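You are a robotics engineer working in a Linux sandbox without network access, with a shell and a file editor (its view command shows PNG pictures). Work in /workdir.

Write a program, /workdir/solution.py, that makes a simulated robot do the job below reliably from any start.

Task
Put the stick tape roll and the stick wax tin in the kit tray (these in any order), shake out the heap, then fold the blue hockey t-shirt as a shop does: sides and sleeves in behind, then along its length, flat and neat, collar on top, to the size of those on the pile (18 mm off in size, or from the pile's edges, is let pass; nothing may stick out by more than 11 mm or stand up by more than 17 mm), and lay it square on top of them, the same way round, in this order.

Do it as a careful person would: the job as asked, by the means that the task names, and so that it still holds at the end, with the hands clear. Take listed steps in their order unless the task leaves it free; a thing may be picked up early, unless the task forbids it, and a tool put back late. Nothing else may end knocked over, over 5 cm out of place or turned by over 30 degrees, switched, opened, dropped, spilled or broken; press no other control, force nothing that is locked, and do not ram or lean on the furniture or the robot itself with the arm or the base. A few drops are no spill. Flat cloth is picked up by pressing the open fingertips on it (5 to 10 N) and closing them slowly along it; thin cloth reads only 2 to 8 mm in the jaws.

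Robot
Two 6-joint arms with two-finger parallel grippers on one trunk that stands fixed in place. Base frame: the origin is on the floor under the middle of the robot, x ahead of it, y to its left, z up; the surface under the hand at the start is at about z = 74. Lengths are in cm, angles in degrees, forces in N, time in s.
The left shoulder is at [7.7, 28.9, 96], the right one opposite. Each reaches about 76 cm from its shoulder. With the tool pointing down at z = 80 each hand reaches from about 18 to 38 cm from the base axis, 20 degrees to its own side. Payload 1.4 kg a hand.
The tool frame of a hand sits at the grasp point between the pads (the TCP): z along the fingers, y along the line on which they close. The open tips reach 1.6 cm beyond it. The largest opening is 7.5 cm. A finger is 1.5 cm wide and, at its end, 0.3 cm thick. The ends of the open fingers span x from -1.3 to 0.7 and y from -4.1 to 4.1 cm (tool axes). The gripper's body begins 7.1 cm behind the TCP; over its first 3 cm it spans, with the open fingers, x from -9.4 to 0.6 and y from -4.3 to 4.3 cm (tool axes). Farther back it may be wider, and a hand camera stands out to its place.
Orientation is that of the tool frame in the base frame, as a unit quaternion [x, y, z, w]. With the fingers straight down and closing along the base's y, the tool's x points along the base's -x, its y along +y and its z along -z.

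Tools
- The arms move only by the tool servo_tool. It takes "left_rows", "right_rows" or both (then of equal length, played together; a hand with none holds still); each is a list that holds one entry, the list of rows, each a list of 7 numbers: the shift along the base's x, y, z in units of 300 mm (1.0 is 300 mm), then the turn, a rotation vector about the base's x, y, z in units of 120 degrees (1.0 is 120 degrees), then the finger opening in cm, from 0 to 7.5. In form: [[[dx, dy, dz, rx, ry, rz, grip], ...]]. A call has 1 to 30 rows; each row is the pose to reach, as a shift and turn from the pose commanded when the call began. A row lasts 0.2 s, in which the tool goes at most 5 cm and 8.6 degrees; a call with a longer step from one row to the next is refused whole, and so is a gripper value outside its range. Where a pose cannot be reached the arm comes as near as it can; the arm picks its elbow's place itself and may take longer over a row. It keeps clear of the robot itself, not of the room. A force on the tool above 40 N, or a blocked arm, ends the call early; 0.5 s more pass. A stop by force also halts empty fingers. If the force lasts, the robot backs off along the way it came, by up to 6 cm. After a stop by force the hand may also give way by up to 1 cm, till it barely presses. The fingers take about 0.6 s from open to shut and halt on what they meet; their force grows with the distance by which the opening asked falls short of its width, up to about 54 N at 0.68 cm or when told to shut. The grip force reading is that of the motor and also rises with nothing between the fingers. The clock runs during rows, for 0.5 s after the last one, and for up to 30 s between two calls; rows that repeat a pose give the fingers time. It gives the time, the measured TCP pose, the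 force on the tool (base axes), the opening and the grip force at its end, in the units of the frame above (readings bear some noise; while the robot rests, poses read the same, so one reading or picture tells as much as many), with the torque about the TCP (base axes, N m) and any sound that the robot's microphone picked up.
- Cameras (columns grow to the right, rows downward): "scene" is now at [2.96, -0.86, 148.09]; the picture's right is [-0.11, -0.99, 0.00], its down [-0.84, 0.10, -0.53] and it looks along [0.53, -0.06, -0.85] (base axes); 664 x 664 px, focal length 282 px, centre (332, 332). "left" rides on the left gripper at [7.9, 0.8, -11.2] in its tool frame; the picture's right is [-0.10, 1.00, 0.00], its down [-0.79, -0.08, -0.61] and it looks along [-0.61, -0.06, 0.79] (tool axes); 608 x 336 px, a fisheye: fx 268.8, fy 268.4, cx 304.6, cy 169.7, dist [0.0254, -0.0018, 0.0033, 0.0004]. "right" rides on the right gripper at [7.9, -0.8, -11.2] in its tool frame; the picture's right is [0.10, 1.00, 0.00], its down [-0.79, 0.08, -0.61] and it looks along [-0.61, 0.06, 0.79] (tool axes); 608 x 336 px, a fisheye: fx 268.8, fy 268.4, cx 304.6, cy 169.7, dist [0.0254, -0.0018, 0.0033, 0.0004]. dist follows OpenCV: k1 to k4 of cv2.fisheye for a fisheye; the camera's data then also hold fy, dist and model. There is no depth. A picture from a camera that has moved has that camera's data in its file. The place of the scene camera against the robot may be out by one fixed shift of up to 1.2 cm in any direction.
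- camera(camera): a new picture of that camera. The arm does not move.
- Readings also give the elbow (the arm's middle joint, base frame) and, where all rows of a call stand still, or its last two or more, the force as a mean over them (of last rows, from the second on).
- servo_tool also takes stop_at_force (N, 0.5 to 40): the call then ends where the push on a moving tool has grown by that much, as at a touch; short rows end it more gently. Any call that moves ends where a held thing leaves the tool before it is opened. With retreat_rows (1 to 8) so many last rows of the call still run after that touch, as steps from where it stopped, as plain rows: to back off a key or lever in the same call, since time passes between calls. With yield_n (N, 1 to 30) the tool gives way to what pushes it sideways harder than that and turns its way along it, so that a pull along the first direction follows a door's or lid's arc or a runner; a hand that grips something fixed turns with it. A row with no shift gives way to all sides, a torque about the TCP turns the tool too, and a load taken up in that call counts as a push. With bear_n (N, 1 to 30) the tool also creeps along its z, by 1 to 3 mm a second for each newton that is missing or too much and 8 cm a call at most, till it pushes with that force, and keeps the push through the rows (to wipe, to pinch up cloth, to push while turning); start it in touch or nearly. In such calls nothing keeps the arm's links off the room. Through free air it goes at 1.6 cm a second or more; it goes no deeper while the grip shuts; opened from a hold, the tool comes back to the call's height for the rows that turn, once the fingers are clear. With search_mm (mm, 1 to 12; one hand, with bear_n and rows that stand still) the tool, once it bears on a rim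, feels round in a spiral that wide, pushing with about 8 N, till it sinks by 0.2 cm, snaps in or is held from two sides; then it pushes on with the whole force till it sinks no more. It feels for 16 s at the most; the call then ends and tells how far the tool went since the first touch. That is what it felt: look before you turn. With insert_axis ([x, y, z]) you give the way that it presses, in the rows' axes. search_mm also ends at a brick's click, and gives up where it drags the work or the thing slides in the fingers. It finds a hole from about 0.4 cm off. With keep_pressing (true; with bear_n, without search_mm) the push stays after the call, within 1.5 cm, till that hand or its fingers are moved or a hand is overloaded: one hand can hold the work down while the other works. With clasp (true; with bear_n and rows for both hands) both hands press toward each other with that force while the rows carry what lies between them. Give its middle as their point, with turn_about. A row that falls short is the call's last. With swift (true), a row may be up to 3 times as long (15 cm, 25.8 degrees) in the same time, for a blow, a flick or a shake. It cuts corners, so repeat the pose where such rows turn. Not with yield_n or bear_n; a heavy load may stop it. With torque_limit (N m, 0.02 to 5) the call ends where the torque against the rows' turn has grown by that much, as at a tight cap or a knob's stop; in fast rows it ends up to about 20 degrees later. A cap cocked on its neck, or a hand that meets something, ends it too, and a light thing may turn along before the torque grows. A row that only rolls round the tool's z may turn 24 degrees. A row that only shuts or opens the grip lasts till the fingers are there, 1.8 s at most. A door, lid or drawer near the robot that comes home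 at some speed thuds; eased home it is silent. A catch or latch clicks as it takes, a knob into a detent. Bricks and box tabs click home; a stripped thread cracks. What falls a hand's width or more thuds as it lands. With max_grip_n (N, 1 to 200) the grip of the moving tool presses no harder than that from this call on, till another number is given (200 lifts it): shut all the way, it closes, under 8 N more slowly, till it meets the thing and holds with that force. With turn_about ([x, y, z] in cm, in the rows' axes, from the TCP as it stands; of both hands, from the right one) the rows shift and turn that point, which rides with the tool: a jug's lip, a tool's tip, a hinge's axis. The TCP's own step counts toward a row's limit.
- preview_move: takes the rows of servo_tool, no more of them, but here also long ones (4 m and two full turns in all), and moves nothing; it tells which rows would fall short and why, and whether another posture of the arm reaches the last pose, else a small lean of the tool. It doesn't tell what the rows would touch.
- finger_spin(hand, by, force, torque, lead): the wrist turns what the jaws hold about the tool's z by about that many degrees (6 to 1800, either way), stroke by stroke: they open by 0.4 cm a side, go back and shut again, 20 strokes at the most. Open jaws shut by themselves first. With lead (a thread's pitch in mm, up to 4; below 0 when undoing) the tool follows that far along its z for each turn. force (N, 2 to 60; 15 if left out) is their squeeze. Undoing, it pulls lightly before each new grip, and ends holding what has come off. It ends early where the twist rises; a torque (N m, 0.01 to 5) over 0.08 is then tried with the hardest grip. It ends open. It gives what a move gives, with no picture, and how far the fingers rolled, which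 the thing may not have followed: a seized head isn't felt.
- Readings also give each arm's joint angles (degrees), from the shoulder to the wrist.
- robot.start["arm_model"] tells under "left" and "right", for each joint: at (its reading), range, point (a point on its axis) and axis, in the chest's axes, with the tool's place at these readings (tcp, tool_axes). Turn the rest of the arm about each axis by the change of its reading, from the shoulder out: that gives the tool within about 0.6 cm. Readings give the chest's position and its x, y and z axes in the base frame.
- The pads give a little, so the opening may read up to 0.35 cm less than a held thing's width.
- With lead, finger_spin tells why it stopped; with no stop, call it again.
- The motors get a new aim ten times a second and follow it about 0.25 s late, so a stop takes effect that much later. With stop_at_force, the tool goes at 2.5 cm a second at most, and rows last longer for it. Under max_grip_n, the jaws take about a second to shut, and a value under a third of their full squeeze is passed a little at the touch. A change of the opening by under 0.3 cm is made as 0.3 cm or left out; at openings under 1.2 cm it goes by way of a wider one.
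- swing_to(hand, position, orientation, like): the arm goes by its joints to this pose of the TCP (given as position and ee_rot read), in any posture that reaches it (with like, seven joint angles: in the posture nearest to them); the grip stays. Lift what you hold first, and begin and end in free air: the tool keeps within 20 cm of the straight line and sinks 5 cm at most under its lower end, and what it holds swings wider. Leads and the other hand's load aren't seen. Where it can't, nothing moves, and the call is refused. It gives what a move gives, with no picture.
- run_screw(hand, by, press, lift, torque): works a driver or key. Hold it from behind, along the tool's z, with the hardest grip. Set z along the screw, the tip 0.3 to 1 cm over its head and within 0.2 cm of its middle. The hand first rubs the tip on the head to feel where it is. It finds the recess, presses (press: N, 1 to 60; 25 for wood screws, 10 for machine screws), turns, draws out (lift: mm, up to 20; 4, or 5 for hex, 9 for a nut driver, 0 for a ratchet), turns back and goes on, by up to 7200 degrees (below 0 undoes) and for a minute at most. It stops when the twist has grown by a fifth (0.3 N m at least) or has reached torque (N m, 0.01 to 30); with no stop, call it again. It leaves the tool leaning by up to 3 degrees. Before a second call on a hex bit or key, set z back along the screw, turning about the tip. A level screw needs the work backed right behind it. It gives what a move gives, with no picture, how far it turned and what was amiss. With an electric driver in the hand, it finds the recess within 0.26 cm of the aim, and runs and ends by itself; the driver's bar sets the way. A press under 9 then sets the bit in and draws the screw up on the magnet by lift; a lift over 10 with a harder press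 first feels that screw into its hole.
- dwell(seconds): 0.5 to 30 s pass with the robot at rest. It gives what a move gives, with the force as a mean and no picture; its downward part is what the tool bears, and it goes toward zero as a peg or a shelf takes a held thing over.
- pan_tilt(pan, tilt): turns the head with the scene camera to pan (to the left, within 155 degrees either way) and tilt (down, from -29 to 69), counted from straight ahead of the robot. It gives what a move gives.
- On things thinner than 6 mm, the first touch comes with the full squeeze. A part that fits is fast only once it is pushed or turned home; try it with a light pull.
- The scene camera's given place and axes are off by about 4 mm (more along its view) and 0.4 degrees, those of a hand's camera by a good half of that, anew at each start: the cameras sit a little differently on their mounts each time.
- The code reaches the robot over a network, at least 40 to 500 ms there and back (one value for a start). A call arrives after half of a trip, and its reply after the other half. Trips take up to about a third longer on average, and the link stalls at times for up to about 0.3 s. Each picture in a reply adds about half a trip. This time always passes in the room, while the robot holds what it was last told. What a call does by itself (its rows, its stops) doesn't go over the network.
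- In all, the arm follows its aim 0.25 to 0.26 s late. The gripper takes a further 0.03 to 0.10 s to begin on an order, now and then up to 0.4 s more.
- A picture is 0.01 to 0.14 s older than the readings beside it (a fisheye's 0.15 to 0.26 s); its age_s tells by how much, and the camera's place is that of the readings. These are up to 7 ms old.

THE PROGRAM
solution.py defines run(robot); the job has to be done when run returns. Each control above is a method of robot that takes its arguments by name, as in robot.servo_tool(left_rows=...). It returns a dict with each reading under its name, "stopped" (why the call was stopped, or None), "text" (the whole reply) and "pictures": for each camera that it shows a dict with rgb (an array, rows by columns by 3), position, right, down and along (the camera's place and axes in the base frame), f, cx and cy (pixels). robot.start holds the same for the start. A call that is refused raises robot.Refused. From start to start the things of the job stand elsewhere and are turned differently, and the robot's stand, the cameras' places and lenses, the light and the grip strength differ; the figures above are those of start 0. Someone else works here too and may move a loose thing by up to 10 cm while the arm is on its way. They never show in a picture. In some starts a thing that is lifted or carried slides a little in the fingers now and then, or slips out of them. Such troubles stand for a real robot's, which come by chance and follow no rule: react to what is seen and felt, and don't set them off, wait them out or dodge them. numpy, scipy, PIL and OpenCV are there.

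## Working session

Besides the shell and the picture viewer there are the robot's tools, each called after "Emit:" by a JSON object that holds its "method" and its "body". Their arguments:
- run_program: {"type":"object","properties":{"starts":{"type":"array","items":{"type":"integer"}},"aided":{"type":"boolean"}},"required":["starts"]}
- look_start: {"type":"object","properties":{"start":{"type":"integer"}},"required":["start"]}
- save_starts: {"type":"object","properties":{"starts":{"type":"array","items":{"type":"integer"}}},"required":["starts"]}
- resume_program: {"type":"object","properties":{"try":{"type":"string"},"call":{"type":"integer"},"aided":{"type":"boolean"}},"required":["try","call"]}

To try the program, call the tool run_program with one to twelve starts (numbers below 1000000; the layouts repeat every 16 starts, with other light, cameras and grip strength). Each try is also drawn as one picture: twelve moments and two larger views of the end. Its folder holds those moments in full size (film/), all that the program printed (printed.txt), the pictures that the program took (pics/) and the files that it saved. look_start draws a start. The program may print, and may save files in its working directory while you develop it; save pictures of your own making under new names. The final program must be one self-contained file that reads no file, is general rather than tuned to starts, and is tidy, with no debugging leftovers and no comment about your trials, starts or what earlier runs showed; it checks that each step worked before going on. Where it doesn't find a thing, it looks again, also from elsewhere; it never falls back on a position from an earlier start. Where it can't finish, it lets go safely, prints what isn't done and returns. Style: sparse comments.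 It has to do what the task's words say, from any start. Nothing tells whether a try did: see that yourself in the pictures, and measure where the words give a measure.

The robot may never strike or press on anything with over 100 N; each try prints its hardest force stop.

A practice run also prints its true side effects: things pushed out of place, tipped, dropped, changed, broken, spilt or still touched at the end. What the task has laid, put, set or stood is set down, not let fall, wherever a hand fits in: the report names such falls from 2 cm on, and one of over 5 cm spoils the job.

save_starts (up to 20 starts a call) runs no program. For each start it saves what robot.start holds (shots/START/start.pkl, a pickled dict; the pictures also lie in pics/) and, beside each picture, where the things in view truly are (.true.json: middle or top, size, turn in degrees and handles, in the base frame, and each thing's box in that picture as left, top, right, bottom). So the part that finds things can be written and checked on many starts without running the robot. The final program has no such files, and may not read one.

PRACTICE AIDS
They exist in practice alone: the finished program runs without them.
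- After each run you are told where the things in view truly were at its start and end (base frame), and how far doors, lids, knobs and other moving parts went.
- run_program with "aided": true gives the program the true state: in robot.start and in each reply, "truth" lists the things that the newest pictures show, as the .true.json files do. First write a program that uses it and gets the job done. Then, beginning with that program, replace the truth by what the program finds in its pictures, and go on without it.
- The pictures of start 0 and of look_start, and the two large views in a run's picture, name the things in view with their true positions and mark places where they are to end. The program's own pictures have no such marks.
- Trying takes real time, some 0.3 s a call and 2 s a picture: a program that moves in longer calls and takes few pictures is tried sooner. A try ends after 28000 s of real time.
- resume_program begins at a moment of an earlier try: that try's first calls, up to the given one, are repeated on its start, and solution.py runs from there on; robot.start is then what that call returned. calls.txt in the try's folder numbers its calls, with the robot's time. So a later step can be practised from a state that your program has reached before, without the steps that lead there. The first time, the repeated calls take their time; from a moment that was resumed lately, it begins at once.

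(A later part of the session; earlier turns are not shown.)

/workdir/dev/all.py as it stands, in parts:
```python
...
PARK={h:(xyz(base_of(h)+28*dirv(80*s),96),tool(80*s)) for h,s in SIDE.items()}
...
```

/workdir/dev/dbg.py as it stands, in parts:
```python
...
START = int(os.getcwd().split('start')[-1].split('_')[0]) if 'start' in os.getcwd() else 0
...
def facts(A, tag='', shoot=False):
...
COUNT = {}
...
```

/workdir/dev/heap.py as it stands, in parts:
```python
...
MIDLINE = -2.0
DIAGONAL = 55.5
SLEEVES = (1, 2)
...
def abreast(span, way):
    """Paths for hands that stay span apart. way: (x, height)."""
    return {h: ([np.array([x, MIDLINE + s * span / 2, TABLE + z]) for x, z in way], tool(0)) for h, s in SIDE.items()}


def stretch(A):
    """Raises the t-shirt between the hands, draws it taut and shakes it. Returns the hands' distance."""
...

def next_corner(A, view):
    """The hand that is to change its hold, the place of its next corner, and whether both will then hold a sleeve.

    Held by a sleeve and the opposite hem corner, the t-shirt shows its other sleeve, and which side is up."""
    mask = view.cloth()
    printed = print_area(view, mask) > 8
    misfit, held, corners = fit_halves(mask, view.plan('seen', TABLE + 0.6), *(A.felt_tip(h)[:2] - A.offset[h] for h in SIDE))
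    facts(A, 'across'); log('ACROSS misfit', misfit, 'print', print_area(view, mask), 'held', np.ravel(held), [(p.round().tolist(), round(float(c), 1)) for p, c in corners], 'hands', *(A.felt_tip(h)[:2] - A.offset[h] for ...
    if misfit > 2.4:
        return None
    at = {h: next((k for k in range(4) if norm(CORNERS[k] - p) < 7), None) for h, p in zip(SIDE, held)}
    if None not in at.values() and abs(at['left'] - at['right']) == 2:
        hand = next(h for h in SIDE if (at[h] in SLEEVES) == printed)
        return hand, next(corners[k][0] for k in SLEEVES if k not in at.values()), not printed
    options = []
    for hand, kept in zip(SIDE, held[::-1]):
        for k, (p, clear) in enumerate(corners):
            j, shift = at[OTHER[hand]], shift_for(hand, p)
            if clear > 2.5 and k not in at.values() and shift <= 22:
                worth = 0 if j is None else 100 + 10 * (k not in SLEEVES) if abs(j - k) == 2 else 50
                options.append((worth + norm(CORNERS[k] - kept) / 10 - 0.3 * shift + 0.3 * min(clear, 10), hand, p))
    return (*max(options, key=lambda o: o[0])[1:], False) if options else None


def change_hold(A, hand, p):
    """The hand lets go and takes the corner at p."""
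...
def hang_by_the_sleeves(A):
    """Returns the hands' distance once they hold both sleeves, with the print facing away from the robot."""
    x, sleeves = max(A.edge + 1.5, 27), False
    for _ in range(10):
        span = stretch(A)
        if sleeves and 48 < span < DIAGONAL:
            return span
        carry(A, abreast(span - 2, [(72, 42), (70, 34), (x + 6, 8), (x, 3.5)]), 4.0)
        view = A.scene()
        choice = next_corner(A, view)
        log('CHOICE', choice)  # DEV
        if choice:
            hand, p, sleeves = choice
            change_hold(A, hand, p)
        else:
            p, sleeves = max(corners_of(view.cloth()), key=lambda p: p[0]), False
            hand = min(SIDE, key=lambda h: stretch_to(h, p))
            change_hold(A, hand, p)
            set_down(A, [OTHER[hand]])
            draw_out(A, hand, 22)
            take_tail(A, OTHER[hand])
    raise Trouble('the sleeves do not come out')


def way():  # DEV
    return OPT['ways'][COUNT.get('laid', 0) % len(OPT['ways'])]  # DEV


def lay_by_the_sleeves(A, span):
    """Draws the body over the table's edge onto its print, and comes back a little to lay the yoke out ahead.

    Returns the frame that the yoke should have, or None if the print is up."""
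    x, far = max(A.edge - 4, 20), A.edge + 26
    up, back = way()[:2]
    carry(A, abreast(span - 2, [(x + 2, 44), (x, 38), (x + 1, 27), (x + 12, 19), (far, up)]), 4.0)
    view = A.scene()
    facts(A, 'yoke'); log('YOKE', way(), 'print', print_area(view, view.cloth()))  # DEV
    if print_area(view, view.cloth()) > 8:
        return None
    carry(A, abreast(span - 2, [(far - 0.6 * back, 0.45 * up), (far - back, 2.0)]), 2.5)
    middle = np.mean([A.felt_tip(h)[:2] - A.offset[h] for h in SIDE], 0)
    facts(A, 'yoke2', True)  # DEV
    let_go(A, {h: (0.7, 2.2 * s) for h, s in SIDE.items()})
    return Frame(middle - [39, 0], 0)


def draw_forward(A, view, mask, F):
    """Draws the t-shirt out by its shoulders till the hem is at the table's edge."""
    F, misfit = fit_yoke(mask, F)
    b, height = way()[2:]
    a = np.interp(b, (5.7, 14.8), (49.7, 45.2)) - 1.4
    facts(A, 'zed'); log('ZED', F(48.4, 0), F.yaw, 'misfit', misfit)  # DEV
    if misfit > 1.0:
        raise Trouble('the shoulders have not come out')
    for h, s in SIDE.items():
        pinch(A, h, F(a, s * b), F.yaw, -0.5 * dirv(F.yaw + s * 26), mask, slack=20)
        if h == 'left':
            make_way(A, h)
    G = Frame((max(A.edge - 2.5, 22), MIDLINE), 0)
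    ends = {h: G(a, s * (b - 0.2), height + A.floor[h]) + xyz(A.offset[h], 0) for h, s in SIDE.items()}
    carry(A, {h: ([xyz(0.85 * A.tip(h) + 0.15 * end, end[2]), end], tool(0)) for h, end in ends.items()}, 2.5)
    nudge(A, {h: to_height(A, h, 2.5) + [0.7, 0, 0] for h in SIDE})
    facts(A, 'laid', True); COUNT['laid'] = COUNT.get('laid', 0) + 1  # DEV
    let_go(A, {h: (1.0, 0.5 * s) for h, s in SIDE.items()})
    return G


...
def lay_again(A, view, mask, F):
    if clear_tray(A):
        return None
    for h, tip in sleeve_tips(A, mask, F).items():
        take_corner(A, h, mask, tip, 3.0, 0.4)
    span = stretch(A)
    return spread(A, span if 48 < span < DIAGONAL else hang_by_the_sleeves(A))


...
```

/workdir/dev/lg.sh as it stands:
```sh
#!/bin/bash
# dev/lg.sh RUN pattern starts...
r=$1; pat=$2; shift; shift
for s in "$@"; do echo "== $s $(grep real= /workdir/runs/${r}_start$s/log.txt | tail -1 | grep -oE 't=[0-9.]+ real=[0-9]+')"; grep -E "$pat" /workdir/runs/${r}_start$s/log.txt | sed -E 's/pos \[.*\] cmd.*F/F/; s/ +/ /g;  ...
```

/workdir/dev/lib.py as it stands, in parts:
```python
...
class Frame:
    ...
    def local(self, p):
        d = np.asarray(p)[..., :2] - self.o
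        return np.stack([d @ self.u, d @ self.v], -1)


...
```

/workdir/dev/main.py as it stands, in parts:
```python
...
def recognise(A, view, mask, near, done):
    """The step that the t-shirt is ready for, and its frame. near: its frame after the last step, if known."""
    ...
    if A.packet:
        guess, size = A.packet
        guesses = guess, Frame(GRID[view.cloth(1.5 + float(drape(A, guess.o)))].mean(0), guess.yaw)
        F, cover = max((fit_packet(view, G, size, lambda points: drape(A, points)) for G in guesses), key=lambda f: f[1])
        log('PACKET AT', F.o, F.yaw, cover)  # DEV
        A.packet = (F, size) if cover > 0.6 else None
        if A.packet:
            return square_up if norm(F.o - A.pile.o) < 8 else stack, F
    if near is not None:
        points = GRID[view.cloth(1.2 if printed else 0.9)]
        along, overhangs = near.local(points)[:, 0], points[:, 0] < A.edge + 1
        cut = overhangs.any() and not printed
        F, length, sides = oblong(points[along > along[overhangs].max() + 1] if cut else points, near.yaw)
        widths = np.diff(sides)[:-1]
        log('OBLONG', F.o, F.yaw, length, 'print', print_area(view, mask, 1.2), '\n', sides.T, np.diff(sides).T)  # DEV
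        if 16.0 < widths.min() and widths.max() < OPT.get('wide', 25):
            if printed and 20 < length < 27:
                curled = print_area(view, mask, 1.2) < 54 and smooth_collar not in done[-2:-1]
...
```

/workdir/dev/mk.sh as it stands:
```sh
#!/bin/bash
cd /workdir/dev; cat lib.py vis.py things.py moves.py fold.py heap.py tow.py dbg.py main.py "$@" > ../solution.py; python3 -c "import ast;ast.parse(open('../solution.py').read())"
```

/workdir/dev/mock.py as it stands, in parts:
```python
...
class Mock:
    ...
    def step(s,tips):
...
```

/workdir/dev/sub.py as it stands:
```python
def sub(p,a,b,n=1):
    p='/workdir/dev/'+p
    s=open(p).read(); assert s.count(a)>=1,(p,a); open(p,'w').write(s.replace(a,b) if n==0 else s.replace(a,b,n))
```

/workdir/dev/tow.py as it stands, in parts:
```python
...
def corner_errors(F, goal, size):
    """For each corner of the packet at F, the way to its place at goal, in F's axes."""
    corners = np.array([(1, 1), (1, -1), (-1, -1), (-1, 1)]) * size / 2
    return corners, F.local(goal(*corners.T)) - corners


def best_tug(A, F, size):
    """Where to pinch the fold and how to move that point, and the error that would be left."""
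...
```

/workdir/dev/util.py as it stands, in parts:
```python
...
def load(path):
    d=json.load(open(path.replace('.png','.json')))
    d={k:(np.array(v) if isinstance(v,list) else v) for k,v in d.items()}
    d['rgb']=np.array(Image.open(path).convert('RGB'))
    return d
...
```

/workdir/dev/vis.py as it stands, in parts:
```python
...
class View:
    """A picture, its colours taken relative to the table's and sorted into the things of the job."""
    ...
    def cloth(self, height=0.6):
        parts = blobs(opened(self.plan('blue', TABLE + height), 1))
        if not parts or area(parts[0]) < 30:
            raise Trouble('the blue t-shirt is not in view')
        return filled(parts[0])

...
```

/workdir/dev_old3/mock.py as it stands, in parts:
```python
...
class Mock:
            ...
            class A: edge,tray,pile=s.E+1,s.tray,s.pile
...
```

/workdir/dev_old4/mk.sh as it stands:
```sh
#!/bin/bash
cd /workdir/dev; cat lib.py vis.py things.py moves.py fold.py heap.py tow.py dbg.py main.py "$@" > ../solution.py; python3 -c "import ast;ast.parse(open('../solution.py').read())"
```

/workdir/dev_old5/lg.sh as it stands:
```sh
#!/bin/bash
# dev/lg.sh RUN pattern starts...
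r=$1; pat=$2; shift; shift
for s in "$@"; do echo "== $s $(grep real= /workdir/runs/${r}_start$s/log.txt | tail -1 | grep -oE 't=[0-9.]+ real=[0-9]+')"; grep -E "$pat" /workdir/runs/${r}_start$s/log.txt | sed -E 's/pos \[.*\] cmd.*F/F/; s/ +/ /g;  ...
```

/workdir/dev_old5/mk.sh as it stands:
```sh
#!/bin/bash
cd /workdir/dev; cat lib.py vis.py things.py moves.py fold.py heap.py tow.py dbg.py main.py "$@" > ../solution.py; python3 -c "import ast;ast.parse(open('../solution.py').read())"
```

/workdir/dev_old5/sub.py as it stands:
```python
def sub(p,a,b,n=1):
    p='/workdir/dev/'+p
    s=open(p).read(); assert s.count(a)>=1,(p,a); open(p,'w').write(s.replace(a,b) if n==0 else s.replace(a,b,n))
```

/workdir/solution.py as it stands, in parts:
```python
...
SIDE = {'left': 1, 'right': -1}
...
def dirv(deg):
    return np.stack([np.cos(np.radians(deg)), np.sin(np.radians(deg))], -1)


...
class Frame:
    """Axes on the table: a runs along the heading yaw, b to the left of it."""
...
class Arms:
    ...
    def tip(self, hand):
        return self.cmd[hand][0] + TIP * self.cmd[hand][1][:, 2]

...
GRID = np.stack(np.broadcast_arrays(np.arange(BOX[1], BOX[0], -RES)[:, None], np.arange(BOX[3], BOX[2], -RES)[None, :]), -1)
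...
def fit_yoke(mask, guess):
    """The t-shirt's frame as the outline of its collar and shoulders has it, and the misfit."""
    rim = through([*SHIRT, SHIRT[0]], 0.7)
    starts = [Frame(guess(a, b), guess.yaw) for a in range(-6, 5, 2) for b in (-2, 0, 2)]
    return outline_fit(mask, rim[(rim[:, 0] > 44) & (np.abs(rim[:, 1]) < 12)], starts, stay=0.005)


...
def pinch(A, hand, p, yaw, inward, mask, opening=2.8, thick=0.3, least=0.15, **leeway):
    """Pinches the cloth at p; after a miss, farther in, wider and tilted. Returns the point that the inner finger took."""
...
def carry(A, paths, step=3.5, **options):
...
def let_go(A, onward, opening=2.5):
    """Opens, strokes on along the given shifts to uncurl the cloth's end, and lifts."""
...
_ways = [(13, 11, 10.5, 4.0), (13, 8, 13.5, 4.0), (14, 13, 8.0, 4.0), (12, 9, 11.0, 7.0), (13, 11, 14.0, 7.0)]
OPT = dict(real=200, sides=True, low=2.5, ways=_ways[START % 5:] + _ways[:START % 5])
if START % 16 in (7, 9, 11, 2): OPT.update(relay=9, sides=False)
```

```bash
cd /workdir; tail -n 8 /tmp/m1.txt; tail -n 8 /tmp/m2.txt
```

```text
Traceback (most recent call last):
  File "/workdir/dev/mock.py", line 2, in <module>
    exec(open('/workdir/dev/all.py').read().replace("__name__='lib'","_main=__name__; __name__='lib'"))
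    ~~~~^^^^^^^^^^^^^^^^^^^^^^^^^^^^^^^^^^^^^^^^^^^^^^^^^^^^^^^^^^^^^^^^^^^^^^^^^^^^^^^^^^^^^^^^^^^^^^^
  File "<string>", line 3, in <module>
  File "/workdir/dev/util.py", line 1, in <module>
    import json, glob, sys, numpy as np, cv2
ModuleNotFoundError: No module named 'cv2'
Traceback (most recent call last):
  File "/workdir/dev/mock.py", line 2, in <module>
    exec(open('/workdir/dev/all.py').read().replace("__name__='lib'","_main=__name__; __name__='lib'"))
    ~~~~^^^^^^^^^^^^^^^^^^^^^^^^^^^^^^^^^^^^^^^^^^^^^^^^^^^^^^^^^^^^^^^^^^^^^^^^^^^^^^^^^^^^^^^^^^^^^^^
  File "<string>", line 3, in <module>
  File "/workdir/dev/util.py", line 1, in <module>
    import json, glob, sys, numpy as np, cv2
ModuleNotFoundError: No module named 'cv2'
```

```bash
cd /workdir; sed -i 's/real=200/real=130/' solution.py; (timeout 300 python3 dev/mock.py 7 > /tmp/m1.txt 2>&1 &); timeout 300 python3 dev/mock.py 5 > /tmp/m2.txt 2>&1; sleep 5; tail -n 20 /tmp/m1.txt; tail -n 20 /tmp/m2.txt; W=170 dev/lg.sh mock 'Error|TROUBLE|MISS|FIT|TOW|TRIM|END|DONE|File|LAID|TAUT|ACROSS|CHOICE|CHANGE|YOKE|ZED|MARK' 7 5 | head -120
```

```text
Trying again: the sleeves do not come out
start 7 time 768 real 133
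Trying again: no corner has come out
Trying again: no corner has come out
Trying again: the sleeves do not come out
start 5 time 749 real 131
== 7 t=763.2 real=133
FIT 0 [ 26.6 -11.8] -2.0 0.17
MARK lay_again 7
FIT 0 [ 26.6 -11.8] -2.0 0.17
MARK lay_again 23
TAUT 49.4 True 0.35 0.35
YOKE (14, 13, 8.0, 4.0) print 0.06
ZED [48.8 -2. ] 1.25 misfit 0.37
FIT 1 [22.4 -4.5] 12.25 1.36 [18.25, 14.20]
FIT 0 [21.7 -2.2] 0.5 1.54
MARK shake_out 65
TAUT 51.2 True 0.35 0.35
ACROSS misfit 1.07 print 0.0 held [ 38.4 27.3 0. -11.2] [([46.0, -9.0], -6.0), ([27.0, 25.0], -3.0), ([62.0, -14.0], 17.0), ([29.0, -34.0], -1.5)] hands [27. 22.3] [ 27.1
CHOICE ('right', array([ 62.4, -13.5]), False)
CHANGE right shift 0 [ 62.4 -13.5] [ 27.2 20.5 25.2 -29. 62.2 -12.5 51.2 -17. 59.8 -3.2 61.2 -8.5 55.8 9.2]
TAUT 50.0 True 0.35 0.35
ACROSS misfit 0.53 print 13.25 held [ 31.8 24.3 31.6 -23.2] [([55.0, 15.0], 17.9), ([30.0, 25.0], -0.2), ([30.0, -30.0], -0.0), ([55.0, -21.0], 17.8)] hands [27. 21.7] [ 
CHOICE ('right', array([ 55.3, -21. ]), False)
CHANGE right shift 0 [ 55.3 -21. ] [ 27.8 -28.2 27.5 19.5 55.2 15.2 54.5 -21.2 35. -23.8 33.5 19.5]
TAUT 51.19 True 0.35 0.35
ACROSS misfit 0.9 print 0.0 held [ 39.2 26.2 6.9 -15.7] [([51.0, -6.0], -3.8), ([27.0, 25.0], -3.0), ([57.0, -19.0], 12.2), ([28.0, -35.0], -1.5)] hands [27. 22.3] [ 27. 
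CHOICE ('right', array([ 56.7, -18.7]), False)
CHANGE right shift 0 [ 56.7 -18.7] [ 27.2 20.5 30. -29.8 57. -17.8 26.8 -26.5 31. 21. 45.8 -20.5 46.2 14.5]
TAUT 49.4 True 0.35 0.35
ACROSS misfit 0.81 print 1.5 held [ 34.5 25.2 34.1 -24.2] [([55.0, 15.0], 21.5), ([27.0, 25.0], -3.0), ([27.0, -30.0], -3.0), ([55.0, -21.0], 21.5)] hands [27. 21.4] [ 27
CHOICE ('right', array([ 55.3, -21.2]), False)
CHANGE right shift 0 [ 55.3 -21.2] [ 25.2 -28. 56. 14.8 26. -3.5 54.8 -21.5 27.8 19. 25.8 -8.8 34.8 -24. ]
TAUT 51.2 True 0.35 0.35
ACROSS misfit 0.86 print 0.0 held [ 39.2 27.2 5.4 -17.2] [([51.0, -6.0], -3.6), ([27.0, 25.0], -3.0), ([57.0, -19.0], 12.2), ([29.0, -35.0], -1.3)] hands [27. 22.3] [ 27.
CHOICE ('right', array([ 56.6, -18.7]), True)
CHANGE right shift 0 [ 56.6 -18.7] [ 27.2 20.5 28.5 -31.5 24.5 -27. 56.8 -17.5 31. 21. 45.8 -20.5 56.2 -12.8]
TAUT 49.4 True 0.35 0.35
YOKE (12, 9, 11.0, 7.0) print 3.38
ZED [49.2 1.7] 2.5 misfit 0.4
FIT 1 [21.8 -3. ] 5.75 2.04 [None, 12.65]
FIT 0 [54.4 19.9] -89.0 5.47
MARK shake_out 208
TAUT 54.81 True 0.35 0.35
ACROSS misfit 0.59 print 0.0 held [ 41.1 23.6 0. -15.7] [([47.0, -7.0], -4.5), ([27.0, 27.0], -3.0), ([59.0, -11.0], 12.1), ([27.0, -32.0], -3.0)] hands [26.9 24.1] [ 26.
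CHOICE ('right', array([ 58.6, -10.8]), True)
CHANGE right shift 0 [ 58.6 -10.8] [ 26.2 -29.5 28. 22.5 58.2 -9.2 47.5 -14.2 57. -5.2 51.2 11.8 43.8 19. ]
TAUT 46.81 True 0.35 0.35
ACROSS misfit 0.44 print 18.94 held [ 35. 24.7 34. -24.9] [([57.0, 16.0], 22.3), ([27.0, 25.0], -3.0), ([27.0, -29.0], -3.0), ([56.0, -21.0], 22.2)] hands [26.9 20.1] [ 2
CHOICE ('right', array([ 56.1, -20.9]), False)
CHANGE right shift 0 [ 56.1 -20.9] [ 25.2 -26.5 55.2 -20.8 56.8 15. 27.8 18.2 35. -23. 34.2 18.8]
TAUT 51.19 True 0.35 0.35
ACROSS misfit 0.69 print 0.0 held [ 40.8 23.3 6.9 -18.2] [([53.0, -5.0], 0.2), ([29.0, 26.0], -1.2), ([55.0, -16.0], 8.1), ([30.0, -33.0], -0.1)] hands [26.9 22.3] [ 26.9
CHOICE ('right', array([ 54.7, -16.1]), True)
CHANGE right shift 0 [ 54.7 -16.1] [ 30. -29.8 55.5 -14. 26.5 -26.2 28. 20.5 50.5 7.5 53.2 -5. 31.5 21. ]
TAUT 45.27 True 0.35 0.35
ACROSS misfit 0.55 print 8.69 held [ 41.6 24.1 39.6 -25.4] [([61.0, 15.0], 31.3), ([27.0, 26.0], -3.0), ([27.0, -29.0], -3.0), ([60.0, -21.0], 29.9)] hands [26.9 19.3] [ 
CHOICE ('right', array([ 59.9, -21.3]), False)
CHANGE right shift 0 [ 59.9 -21.3] [ 25.5 -26.8 60. -20.5 27.5 17. 35.2 -23.2 35. 18. ]
TAUT 53.0 True 0.35 0.35
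ACROSS misfit 0.67 print 0.12 held [ 39.9 25.9 0. -11.7] [([46.0, -9.0], -4.5), ([27.0, 25.0], -3.0), ([58.0, -12.0], 12.2), ([27.0, -34.0], -3.0)] hands [26.9 23.2] [ 27
CHOICE ('right', array([ 58. , -12.3]), True)
CHANGE right shift 0 [ 58. -12.3] [ 24.8 -29. 27.2 21.2 47.5 -16.2 57.8 -11.8 55.2 -2.5 56.8 -6.8 51. 9.8]
TAUT 47.15 True 0.35 0.35
ACROSS misfit 0.66 print 0.0 held [ 36. 24.7 34.8 -25.6] [([57.0, 16.0], 22.9), ([27.0, 26.0], -3.0), ([27.0, -29.0], -3.0), ([56.0, -21.0], 22.8)] hands [26.9 20.2] [ 27
CHOICE ('right', array([ 56.1, -20.7]), False)
CHANGE right shift 0 [ 56.1 -20.7] [ 29. -0.5 24.8 -25.8 26.8 -6.2 27.5 18.5 56. 16. 25.8 6. 55.2 -20.5]
TAUT 49.39 True 0.35 0.35
ACROSS misfit 0.62 print 0.0 held [ 40.6 24.1 8.9 -18.2] [([50.0, -5.0], -0.6), ([27.0, 26.0], -3.0), ([53.0, -18.0], 10.0), ([28.0, -34.0], -1.9)] hands [26.9 21.4] [ 27
CHOICE ('right', array([ 52.8, -18.2]), False)
CHANGE right shift 0 [ 52.8 -18.2] [ 27.2 19.8 53. -7. 26.8 -28.5 52.8 -16.8 31.2 20. 42.5 14.8 52. -12.2]
TAUT 47.17 True 0.35 0.35
ACROSS misfit 0.4 print 15.31 held [ 33.6 24. 32.1 -24.7] [([56.0, 15.0], 20.5), ([27.0, 26.0], -3.0), ([29.0, -29.0], -1.5), ([55.0, -21.0], 20.2)] hands [26.9 20.3] [ 2
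CHOICE ('right', array([ 55.4, -21.1]), False)
CHANGE right shift 0 [ 55.4 -21.1] [ 25.5 -26. 56.5 15. 27.5 18.5 54.2 -21. 33.5 -23.5 34. 19. ]
TAUT 51.21 True 0.35 0.35
ACROSS misfit 0.7 print 0.0 held [ 40.9 24.9 5.4 -18.2] [([52.0, -5.0], -0.3), ([28.0, 26.0], -1.6), ([55.0, -16.0], 8.7), ([29.0, -34.0], -0.8)] hands [26.9 22.3] [ 27. 
CHOICE ('right', array([ 54.9, -16.2]), True)
CHANGE right shift 0 [ 54.9 -16.2] [ 30. -30. 55.5 -14. 28. 20.5 26.8 -26.5 50.5 7.5 31.5 21. 42.2 17. ]
TAUT 45.25 True 0.35 0.35
ACROSS misfit 0.51 print 9.5 held [ 41.6 24.1 39.6 -25.4] [([61.0, 15.0], 31.3), ([27.0, 26.0], -3.0), ([27.0, -29.0], -3.0), ([60.0, -21.0], 29.9)] hands [26.9 19.3] [ 2
CHOICE ('right', array([ 59.9, -21.4]), False)
CHANGE right shift 0 [ 59.9 -21.4] [ 25.5 -26.8 59.2 -21.2 27.5 17. 35.2 -23.2 34.8 18. ]
TROUBLE the sleeves do not come out
FIT 0 [67.7 -3.5] -182.75 2.37
MARK shake_out 411
TAUT 50.42 True 0.35 0.35
ACROSS misfit 0.97 print 0.0 held [ 10. 17.7 43.8 -17.5] [([27.0, 30.0], -3.0), ([45.0, 10.0], -0.3), ([30.0, -30.0], 0.1), ([52.0, 4.0], 7.6)] hands [27. 21.9] [ 27. -26
CHOICE ('left', array([51.6, 3.7]), False)
CHANGE left shift 0 [51.6 3.7] [ 25.8 -25.2 52. 4.8 24.8 20.5 26.8 0. 27. 23.5 31.2 -24.8 28.2 -5. ]
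TAUT 39.2 True 0.35 0.35
ACROSS misfit 1.53 print 0.0 held [ 9.5 18.2 46.1 13. ] [([27.0, 26.0], -3.0), ([36.0, -11.0], -9.3), ([64.0, -19.0], 30.0), ([61.0, 20.0], 31.0)] hands [27. 16.3] [ 27. 
CHOICE ('left', array([61. , 20.4]), False)
CHANGE left shift 0 [61. 20.4] [ 24.2 17.5 60.5 22.2 28. -18. ]
TAUT 54.81 True 0.35 0.35
ACROSS misfit 0.78 print 0.0 held [ 1. 13.8 40.3 -24.1] [([27.0, 29.0], -3.0), ([59.0, 7.0], 13.7), ([27.0, -30.0], -3.0), ([47.0, 4.0], -5.0)] hands [27.1 24.3] [ 27. -2
CHOICE ('left', array([59.4, 7.5]), True)
CHANGE left shift 0 [59.4 7.5] [ 26. -27.2 25.8 25.2 48.8 11.2 59.5 6.2 31. -27. 43.5 -23.2 27. -23.2]
TAUT 48.0 True 0.35 0.35
== 5 t=742.8 real=132
FIT 0 [ 41.3 -49.1] 76.5 12.35
MARK shake_out 7
FIT 0 [ 41.3 -49.1] 76.5 12.35
MARK shake_out 23
TROUBLE no corner has come out
FIT 0 [28.7 -9.9] -60.0 13.39
MARK shake_out 37
TROUBLE no corner has come out
FIT 0 [ 28.7 -13.5] -60.0 14.93
MARK shake_out 52
TAUT 48.9 True 0.35 0.35
ACROSS misfit 1.09 print 0.0 held [ -1. 7.8 45.2 -14.8] [([34.0, 27.0], -0.1), ([59.0, -3.0], 15.1), ([41.0, -27.0], 3.2), ([49.0, 11.0], 6.2)] hands [31.1 22.3] [ 31.6 -
CHOICE ('right', array([59.4, -3.1]), False)
CHANGE right shift 0 [59.4 -3.1] [ 31.5 20.8 49.8 9.8 31.2 -25. 29.2 -22.8 60.5 -5.5 53. 3. 34.8 20.8]
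TAUT 38.69 True 0.35 0.35
ACROSS misfit 1.4 print 69.44 held [ 18. 18.2 6.9 -16.2] [([45.0, 11.0], -11.3), ([44.0, 31.0], 10.3), ([62.0, -21.0], 25.1), ([34.0, -24.0], -0.5)] hands [31.1 17.2] [ 3
CHOICE ('left', array([44.2, 31.1]), False)
CHANGE left shift 0 [44.2 31.1] [ 55. 23.8 31. -18. 28.2 -11.8 65.5 2.5]
TAUT 52.0 True 0.35 0.35
ACROSS misfit 0.7 print 57.25 held [ 4.5 17.2 39.4 -26.2] [([32.0, 29.0], -2.6), ([61.0, 12.0], 11.7), ([32.0, -31.0], -3.0), ([55.0, 1.0], -4.1)] hands [31.4 23.7] [ 31.
CHOICE ('right', array([60.9, 12.3]), False)
CHANGE right shift 10 [59.2 5.3] [ 56.2 2.2 44.8 5.8 36.8 11.2 45.2 -29.2 55. -6.8]
TAUT 32.63 True 0.35 0.35
ACROSS misfit 1.97 print 0.0 held [ 13. 17.2 2.9 -18.2] [([39.0, 15.0], -7.6), ([46.0, 34.0], 11.4), ([61.0, -19.0], 26.3), ([32.0, -20.0], -3.0)] hands [31.4 14. ] [ 31.
CHOICE ('left', array([45.6, 34.1]), False)
CHANGE left shift 0 [45.6 34.1] [ 31. -14.5 30. 14.5 29.2 -8.2 63.2 15.8 29.2 9. 44.2 17.5]
```

```bash
cd /workdir/dev; python3 - <<'EOF'
from sub import sub
sub('heap.py','''    if None not in at.values() and abs(at['left'] - at['right']) == 2:''','''    if set(at.values()) == set(SLEEVES) and not first:
        return None, None, True
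    if None not in at.values() and abs(at['left'] - at['right']) == 2:''')
sub('heap.py','def next_corner(A, view):','def next_corner(A, view, first):')
sub('heap.py','''    for _ in range(10):
        span = stretch(A)
        if sleeves and 48 < span < DIAGONAL:''','''    for turn in range(10):
        span = stretch(A)
        if sleeves and SLEEVE_SPAN[0] < span < SLEEVE_SPAN[1]:''')
sub('heap.py','choice = next_corner(A, view)','choice = next_corner(A, view, turn == 0 or sleeves and not changed)')
sub('heap.py','''            hand, p, sleeves = choice
            change_hold(A, hand, p)
''','''            hand, p, sleeves = choice
            changed = hand is not None
            if changed:
                change_hold(A, hand, p)
''')
sub('heap.py','DIAGONAL = 55.5','SLEEVE_SPAN = (46.0, 55.5)')
sub('heap.py','span if 48 < span < DIAGONAL else','span if SLEEVE_SPAN[0] < span < SLEEVE_SPAN[1] else')
EOF
cd /workdir; T=runs/mock_start7/tags; RES=0.25 BOX="(15,82,-40,36)" python3 dev/show.py 5 $(ls $T/*{yoke,yoke2,zed,laid,look}_scene.png | sort | head -12 | tail -10)
```

```text
(no output)
```

View /workdir/v/a.png

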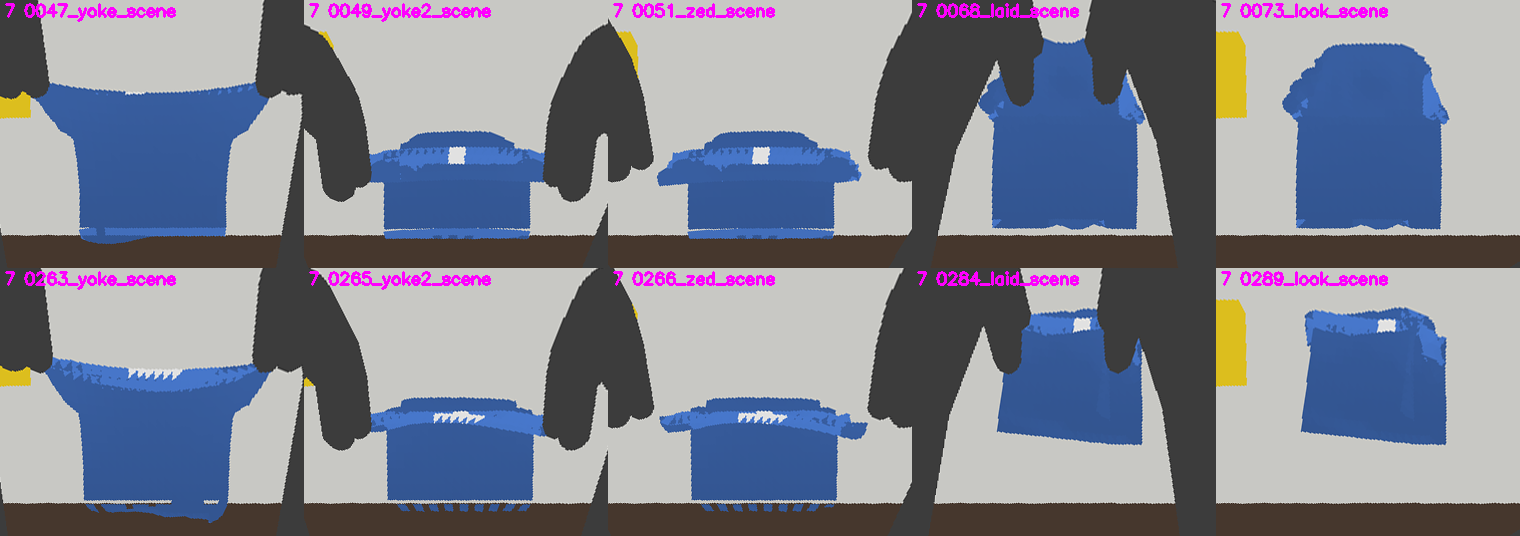

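```bash
cd /workdir/dev; python3 - <<'EOF'
from sub import sub
sub('heap.py','''    up, back = way()[:2]
''','''    up, back = way()[:2]
    if way()[2] == 'hem': far = 75 if back else 71  # DEV
''')
sub('heap.py','''    F, misfit = fit_yoke(mask, F)
''','''    if way()[2] == 'hem': return hem_pull(A, mask)  # DEV
    F, misfit = fit_yoke(mask, F)
''')
open('dbg.py','a').write('''
def hem_pull(A, mask):
    facts(A, 'zed')
    points, lift = GRID[mask], way()[3]
    for h, s in SIDE.items():
        out = dirv(180 - s * 35)
        corner = points[np.argsort(points @ out)[-6:]].mean(0)
        pinch(A, h, corner - 2.2 * out, -s * 25, -0.6 * out, mask, slack=50)
    x = A.tip('left')[0]; span = A.tip('left')[1] - A.tip('right')[1] - 0.5
    carry(A, abreast(span, [(x - 3, lift), (max(x - 14, 24), lift)]), 2.5)
    facts(A, 'mid', True)
    carry(A, abreast(span, [(23, 0.6 * lift), (max(A.edge + 1, 22.5), 2.5)]), 2.5)
    facts(A, 'laid', True); COUNT['laid'] = COUNT.get('laid', 0) + 1
    let_go(A, {h: (-0.5, 1.0 * s) for h, s in SIDE.items()})
    return Frame((A.edge, MIDLINE), 0)
''')
sub('main.py','''    if near is not None:
''','''    if near is not None and done[-1:] not in ([shake_out], [lay_again], [draw_forward]):
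''')
EOF
cat > o1.py <<'EOF'


_ways = [(13, 11, 11.5, 4.0), (13, 8, 14.0, 4.0), (14, 13, 9.0, 3.0), (12, 9, 12.0, 7.0), (13, 11, 14.0, 6.0)]
OPT = dict(real=4200, sides=True, low=2.5, ways=_ways[START % 5:] + _ways[:START % 5])
if START % 16 in (7, 9, 11, 2): OPT.update(relay=9, sides=False)
if START % 16 == 2: OPT['ways'] = [(13, 11, 'hem', 12), (13, 11, 'hem', 4), _ways[1], (6, 0, 'hem', 14)]
if START % 16 == 11: OPT['ways'] = [_ways[2], (6, 0, 'hem', 14), (13, 11, 'hem', 16), _ways[4]]
EOF
cd /workdir; dev/mk.sh o1.py; sed -i 's/real=4200/real=45/' solution.py; (timeout 300 python3 dev/mock.py 2 > /tmp/m1.txt 2>&1 &); sed -i 's/real=45/real=46/' solution.py; timeout 300 python3 dev/mock.py 1 > /tmp/m2.txt 2>&1; sleep 3; tail -n 20 /tmp/m1.txt; tail -n 20 /tmp/m2.txt; W=170 dev/lg.sh mock 'Error|TROUBLE|MISS|FIT|TOW|TRIM|END|DONE|File|LAID|TAUT|ACROSS|CHOICE|CHANGE|YOKE|ZED|MARK|PACKET' 2 1 | head -70
```

```text
start 2 time 341 real 47
  t=92 left row 7/8 margin -2.7 p [25.3 -0.4 75.9] q [-50.  44.  97.  43.  86. -47.] dq 4
start 1 time 339 real 48
== 2 t=336.8 real=47
FIT 0 [ 22.3 -17.4] 0.0 0.16
MARK lay_again 12
FIT 0 [ 22.3 -17.4] 0.0 0.16
MARK lay_again 28
TAUT 49.39 True 0.35 0.35
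YOKE (13, 11, 'hem', 12) print 0.0
FIT 0 [13.2 -1.9] -0.25 0.58
MARK lay_again 70
TAUT 51.2 True 0.35 0.35
YOKE (13, 11, 'hem', 4) print 0.0
FIT 0 [13.1 -1.6] 0.0 0.48
MARK lay_again 112
TAUT 51.21 True 0.35 0.35
YOKE (13, 8, 14.0, 4.0) print 0.0
ZED [44.4 2.5] 1.0 misfit 0.39
FIT 0 [33.3 -5.5] 3.25 7.24
MARK shake_out 154
TAUT 53.0 True 0.35 0.35
ACROSS misfit 0.61 print 0.0 held [ 37.6 28.1 2.4 -17.7] [([46.0, -3.0], -9.9), ([27.0, 27.0], -3.0), ([58.0, -16.0], 17.2), ([27.0, -32.0], -3.0)] hands [27. 23.8] [ 27.
CHOICE ('right', array([ 58.1, -16.1]), True)
CHANGE right shift 0 [ 58.1 -16.1] [ 27.2 22.2 23.5 -25.8 58.5 -14.2 25.8 -28.5 47.2 -18. 56.8 -5.2 54.2 7.8]
TAUT 47.6 True 0.35 0.35
YOKE (6, 0, 'hem', 14) print 0.0
FIT 0 [13. -1.6] 0.0 1.64
MARK shake_out 229
== 1 t=334.1 real=48
FIT 0 [ 26.6 -29.1] 0.0 0.16
MARK fold_first_side 12
FIT 1 [ 26.6 -29.1] 0.0 0.15 [18.50, 24.30]
FIT 0 [ 26.6 -29.1] 0.0 0.16
MARK fold_first_side 28
FIT 1 [23.4 -2.8] -1.25 0.24 [10.30, 10.10]
MARK fold_second_side 54
MARK fold_strip 77
MARK fold_strip 84
MARK smooth_collar 112
MARK smooth_collar 119
MARK measure_packet 126
PACKET [49.2 -0.9] 179.74 [23.7 20.8] print 45.62 pile [ 46. -72.6] 26.57 
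TOW 32 guess [23.9 22.2] 33.64 seen [23.9 22.2] 33.64 cover 0.44
TOW 15 guess [13.5 8.3] 12.4 seen [13.5 8.3] 12.4 cover 0.36
TOW 7 guess [6.6 2.9] 3.91 seen [6.6 2.9] 3.91 cover 0.33
TOW 0 guess [ 0.4 -0.6] -3.5 seen [ 0.4 -0.6] -3.5 cover 0.4
PACKET AT [ 45.4 -69.6] 36.98 0.38
FIT 1 [ 23.5 -95.3] 64.17 4.87 [None, -0.79]
FIT 0 [ 17.8 -72.2] 0.0 5.58
MARK shake_out 151
TAUT 56.6 True 0.35 0.35
ACROSS misfit 0.61 print 0.0 held [ 37.1 26.1 -1. -14.7] [([44.0, -6.0], -8.0), ([27.0, 27.0], -3.0), ([61.0, -13.0], 18.6), ([27.0, -32.0], -3.0)] hands [26.7 24.6] [ 26
CHOICE ('right', array([ 60.9, -12.7]), True)
CHANGE right shift 0 [ 60.9 -12.7] [ 26.8 23.5 26.8 -30.5 50. -15.8 60.8 -11.8 34.8 24. 55.2 10.5 59.8 -6.8]
TAUT 51.19 True 0.35 0.35
YOKE (13, 8, 14.0, 4.0) print 0.0
ZED [49.2 -0.1] 4.75 misfit 0.36
```

```bash
cd /workdir; cat > /tmp/t7.py <<'EOF'
import os,sys,re,time; os.environ['MODS']='lib vis things moves fold heap tow dbg main'
OPT={}
exec(open('/workdir/dev/all.py').read())
log=lambda *a: None
for s in (1,2,3,4,12,15):
    d=f'/workdir/runs/023_start{s}'; txt=open(d+'/log.txt').read()
    m=re.search(r'PACKET \[.*?\] \S+ \[(.*?)\] print \S+ pile \[(.*?)\] (\S+)',txt); size=np.array(m[1].split(),float)
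    class A: pile=Frame(np.array(m[2].split(),float),float(m[3])); edge=23; tray=None; offset={h:np.zeros(2) for h in SIDE}; cmd=PARK; packet=(pile,size)
    v=View(load(glob.glob(d+'/tags/*_end_scene.png')[0]),arms=PARK)
    t=time.time(); step,F=recognise(A,v,v.cloth(0.4),None,[])
    print(s,step.__name__,A.pile.local(F.o),round(F.yaw-A.pile.yaw-1.6,1),np.abs(corner_errors(F,Frame(A.pile.o,A.pile.yaw+1.6),size)[1]).max().round(1),best_tug(A,F,size),round(time.time()-t,1))
EOF
python3 /tmp/t7.py; dev/mk.sh o1.py
```

```text
1 square_up [3.4 0.6] -4.5 4.3 (0.1716711316496744, array([-9.6,  0. ]), array([-3.4, -1.5])) 0.2
2 square_up [0.1 0.2] -1.1 0.4 (0.003990295244635511, array([-10.2,  -5.5]), array([ 0. , -0.4])) 0.2
3 square_up [-0.4  0.8] -4.2 1.7 (0.3810787974562766, array([-10.3,  -4.7]), array([ 0.6, -1.4])) 0.2
4 square_up [ 0.7 -0.1] 1.5 1.0 (0.0694450731448622, array([-10.1,  -2.2]), array([-0.8,  0.3])) 0.2
12 square_up [ 0.1 -0.2] -2.7 0.8 (0.42465052400132447, array([-10.6,   7.2]), array([-0.6, -0.5])) 0.2
15 square_up [ 3.5 -2.9] -11.1 6.3 (0.5128786698546879, array([-9.9,  8.2]), array([-5.7,  0.2])) 0.2
```

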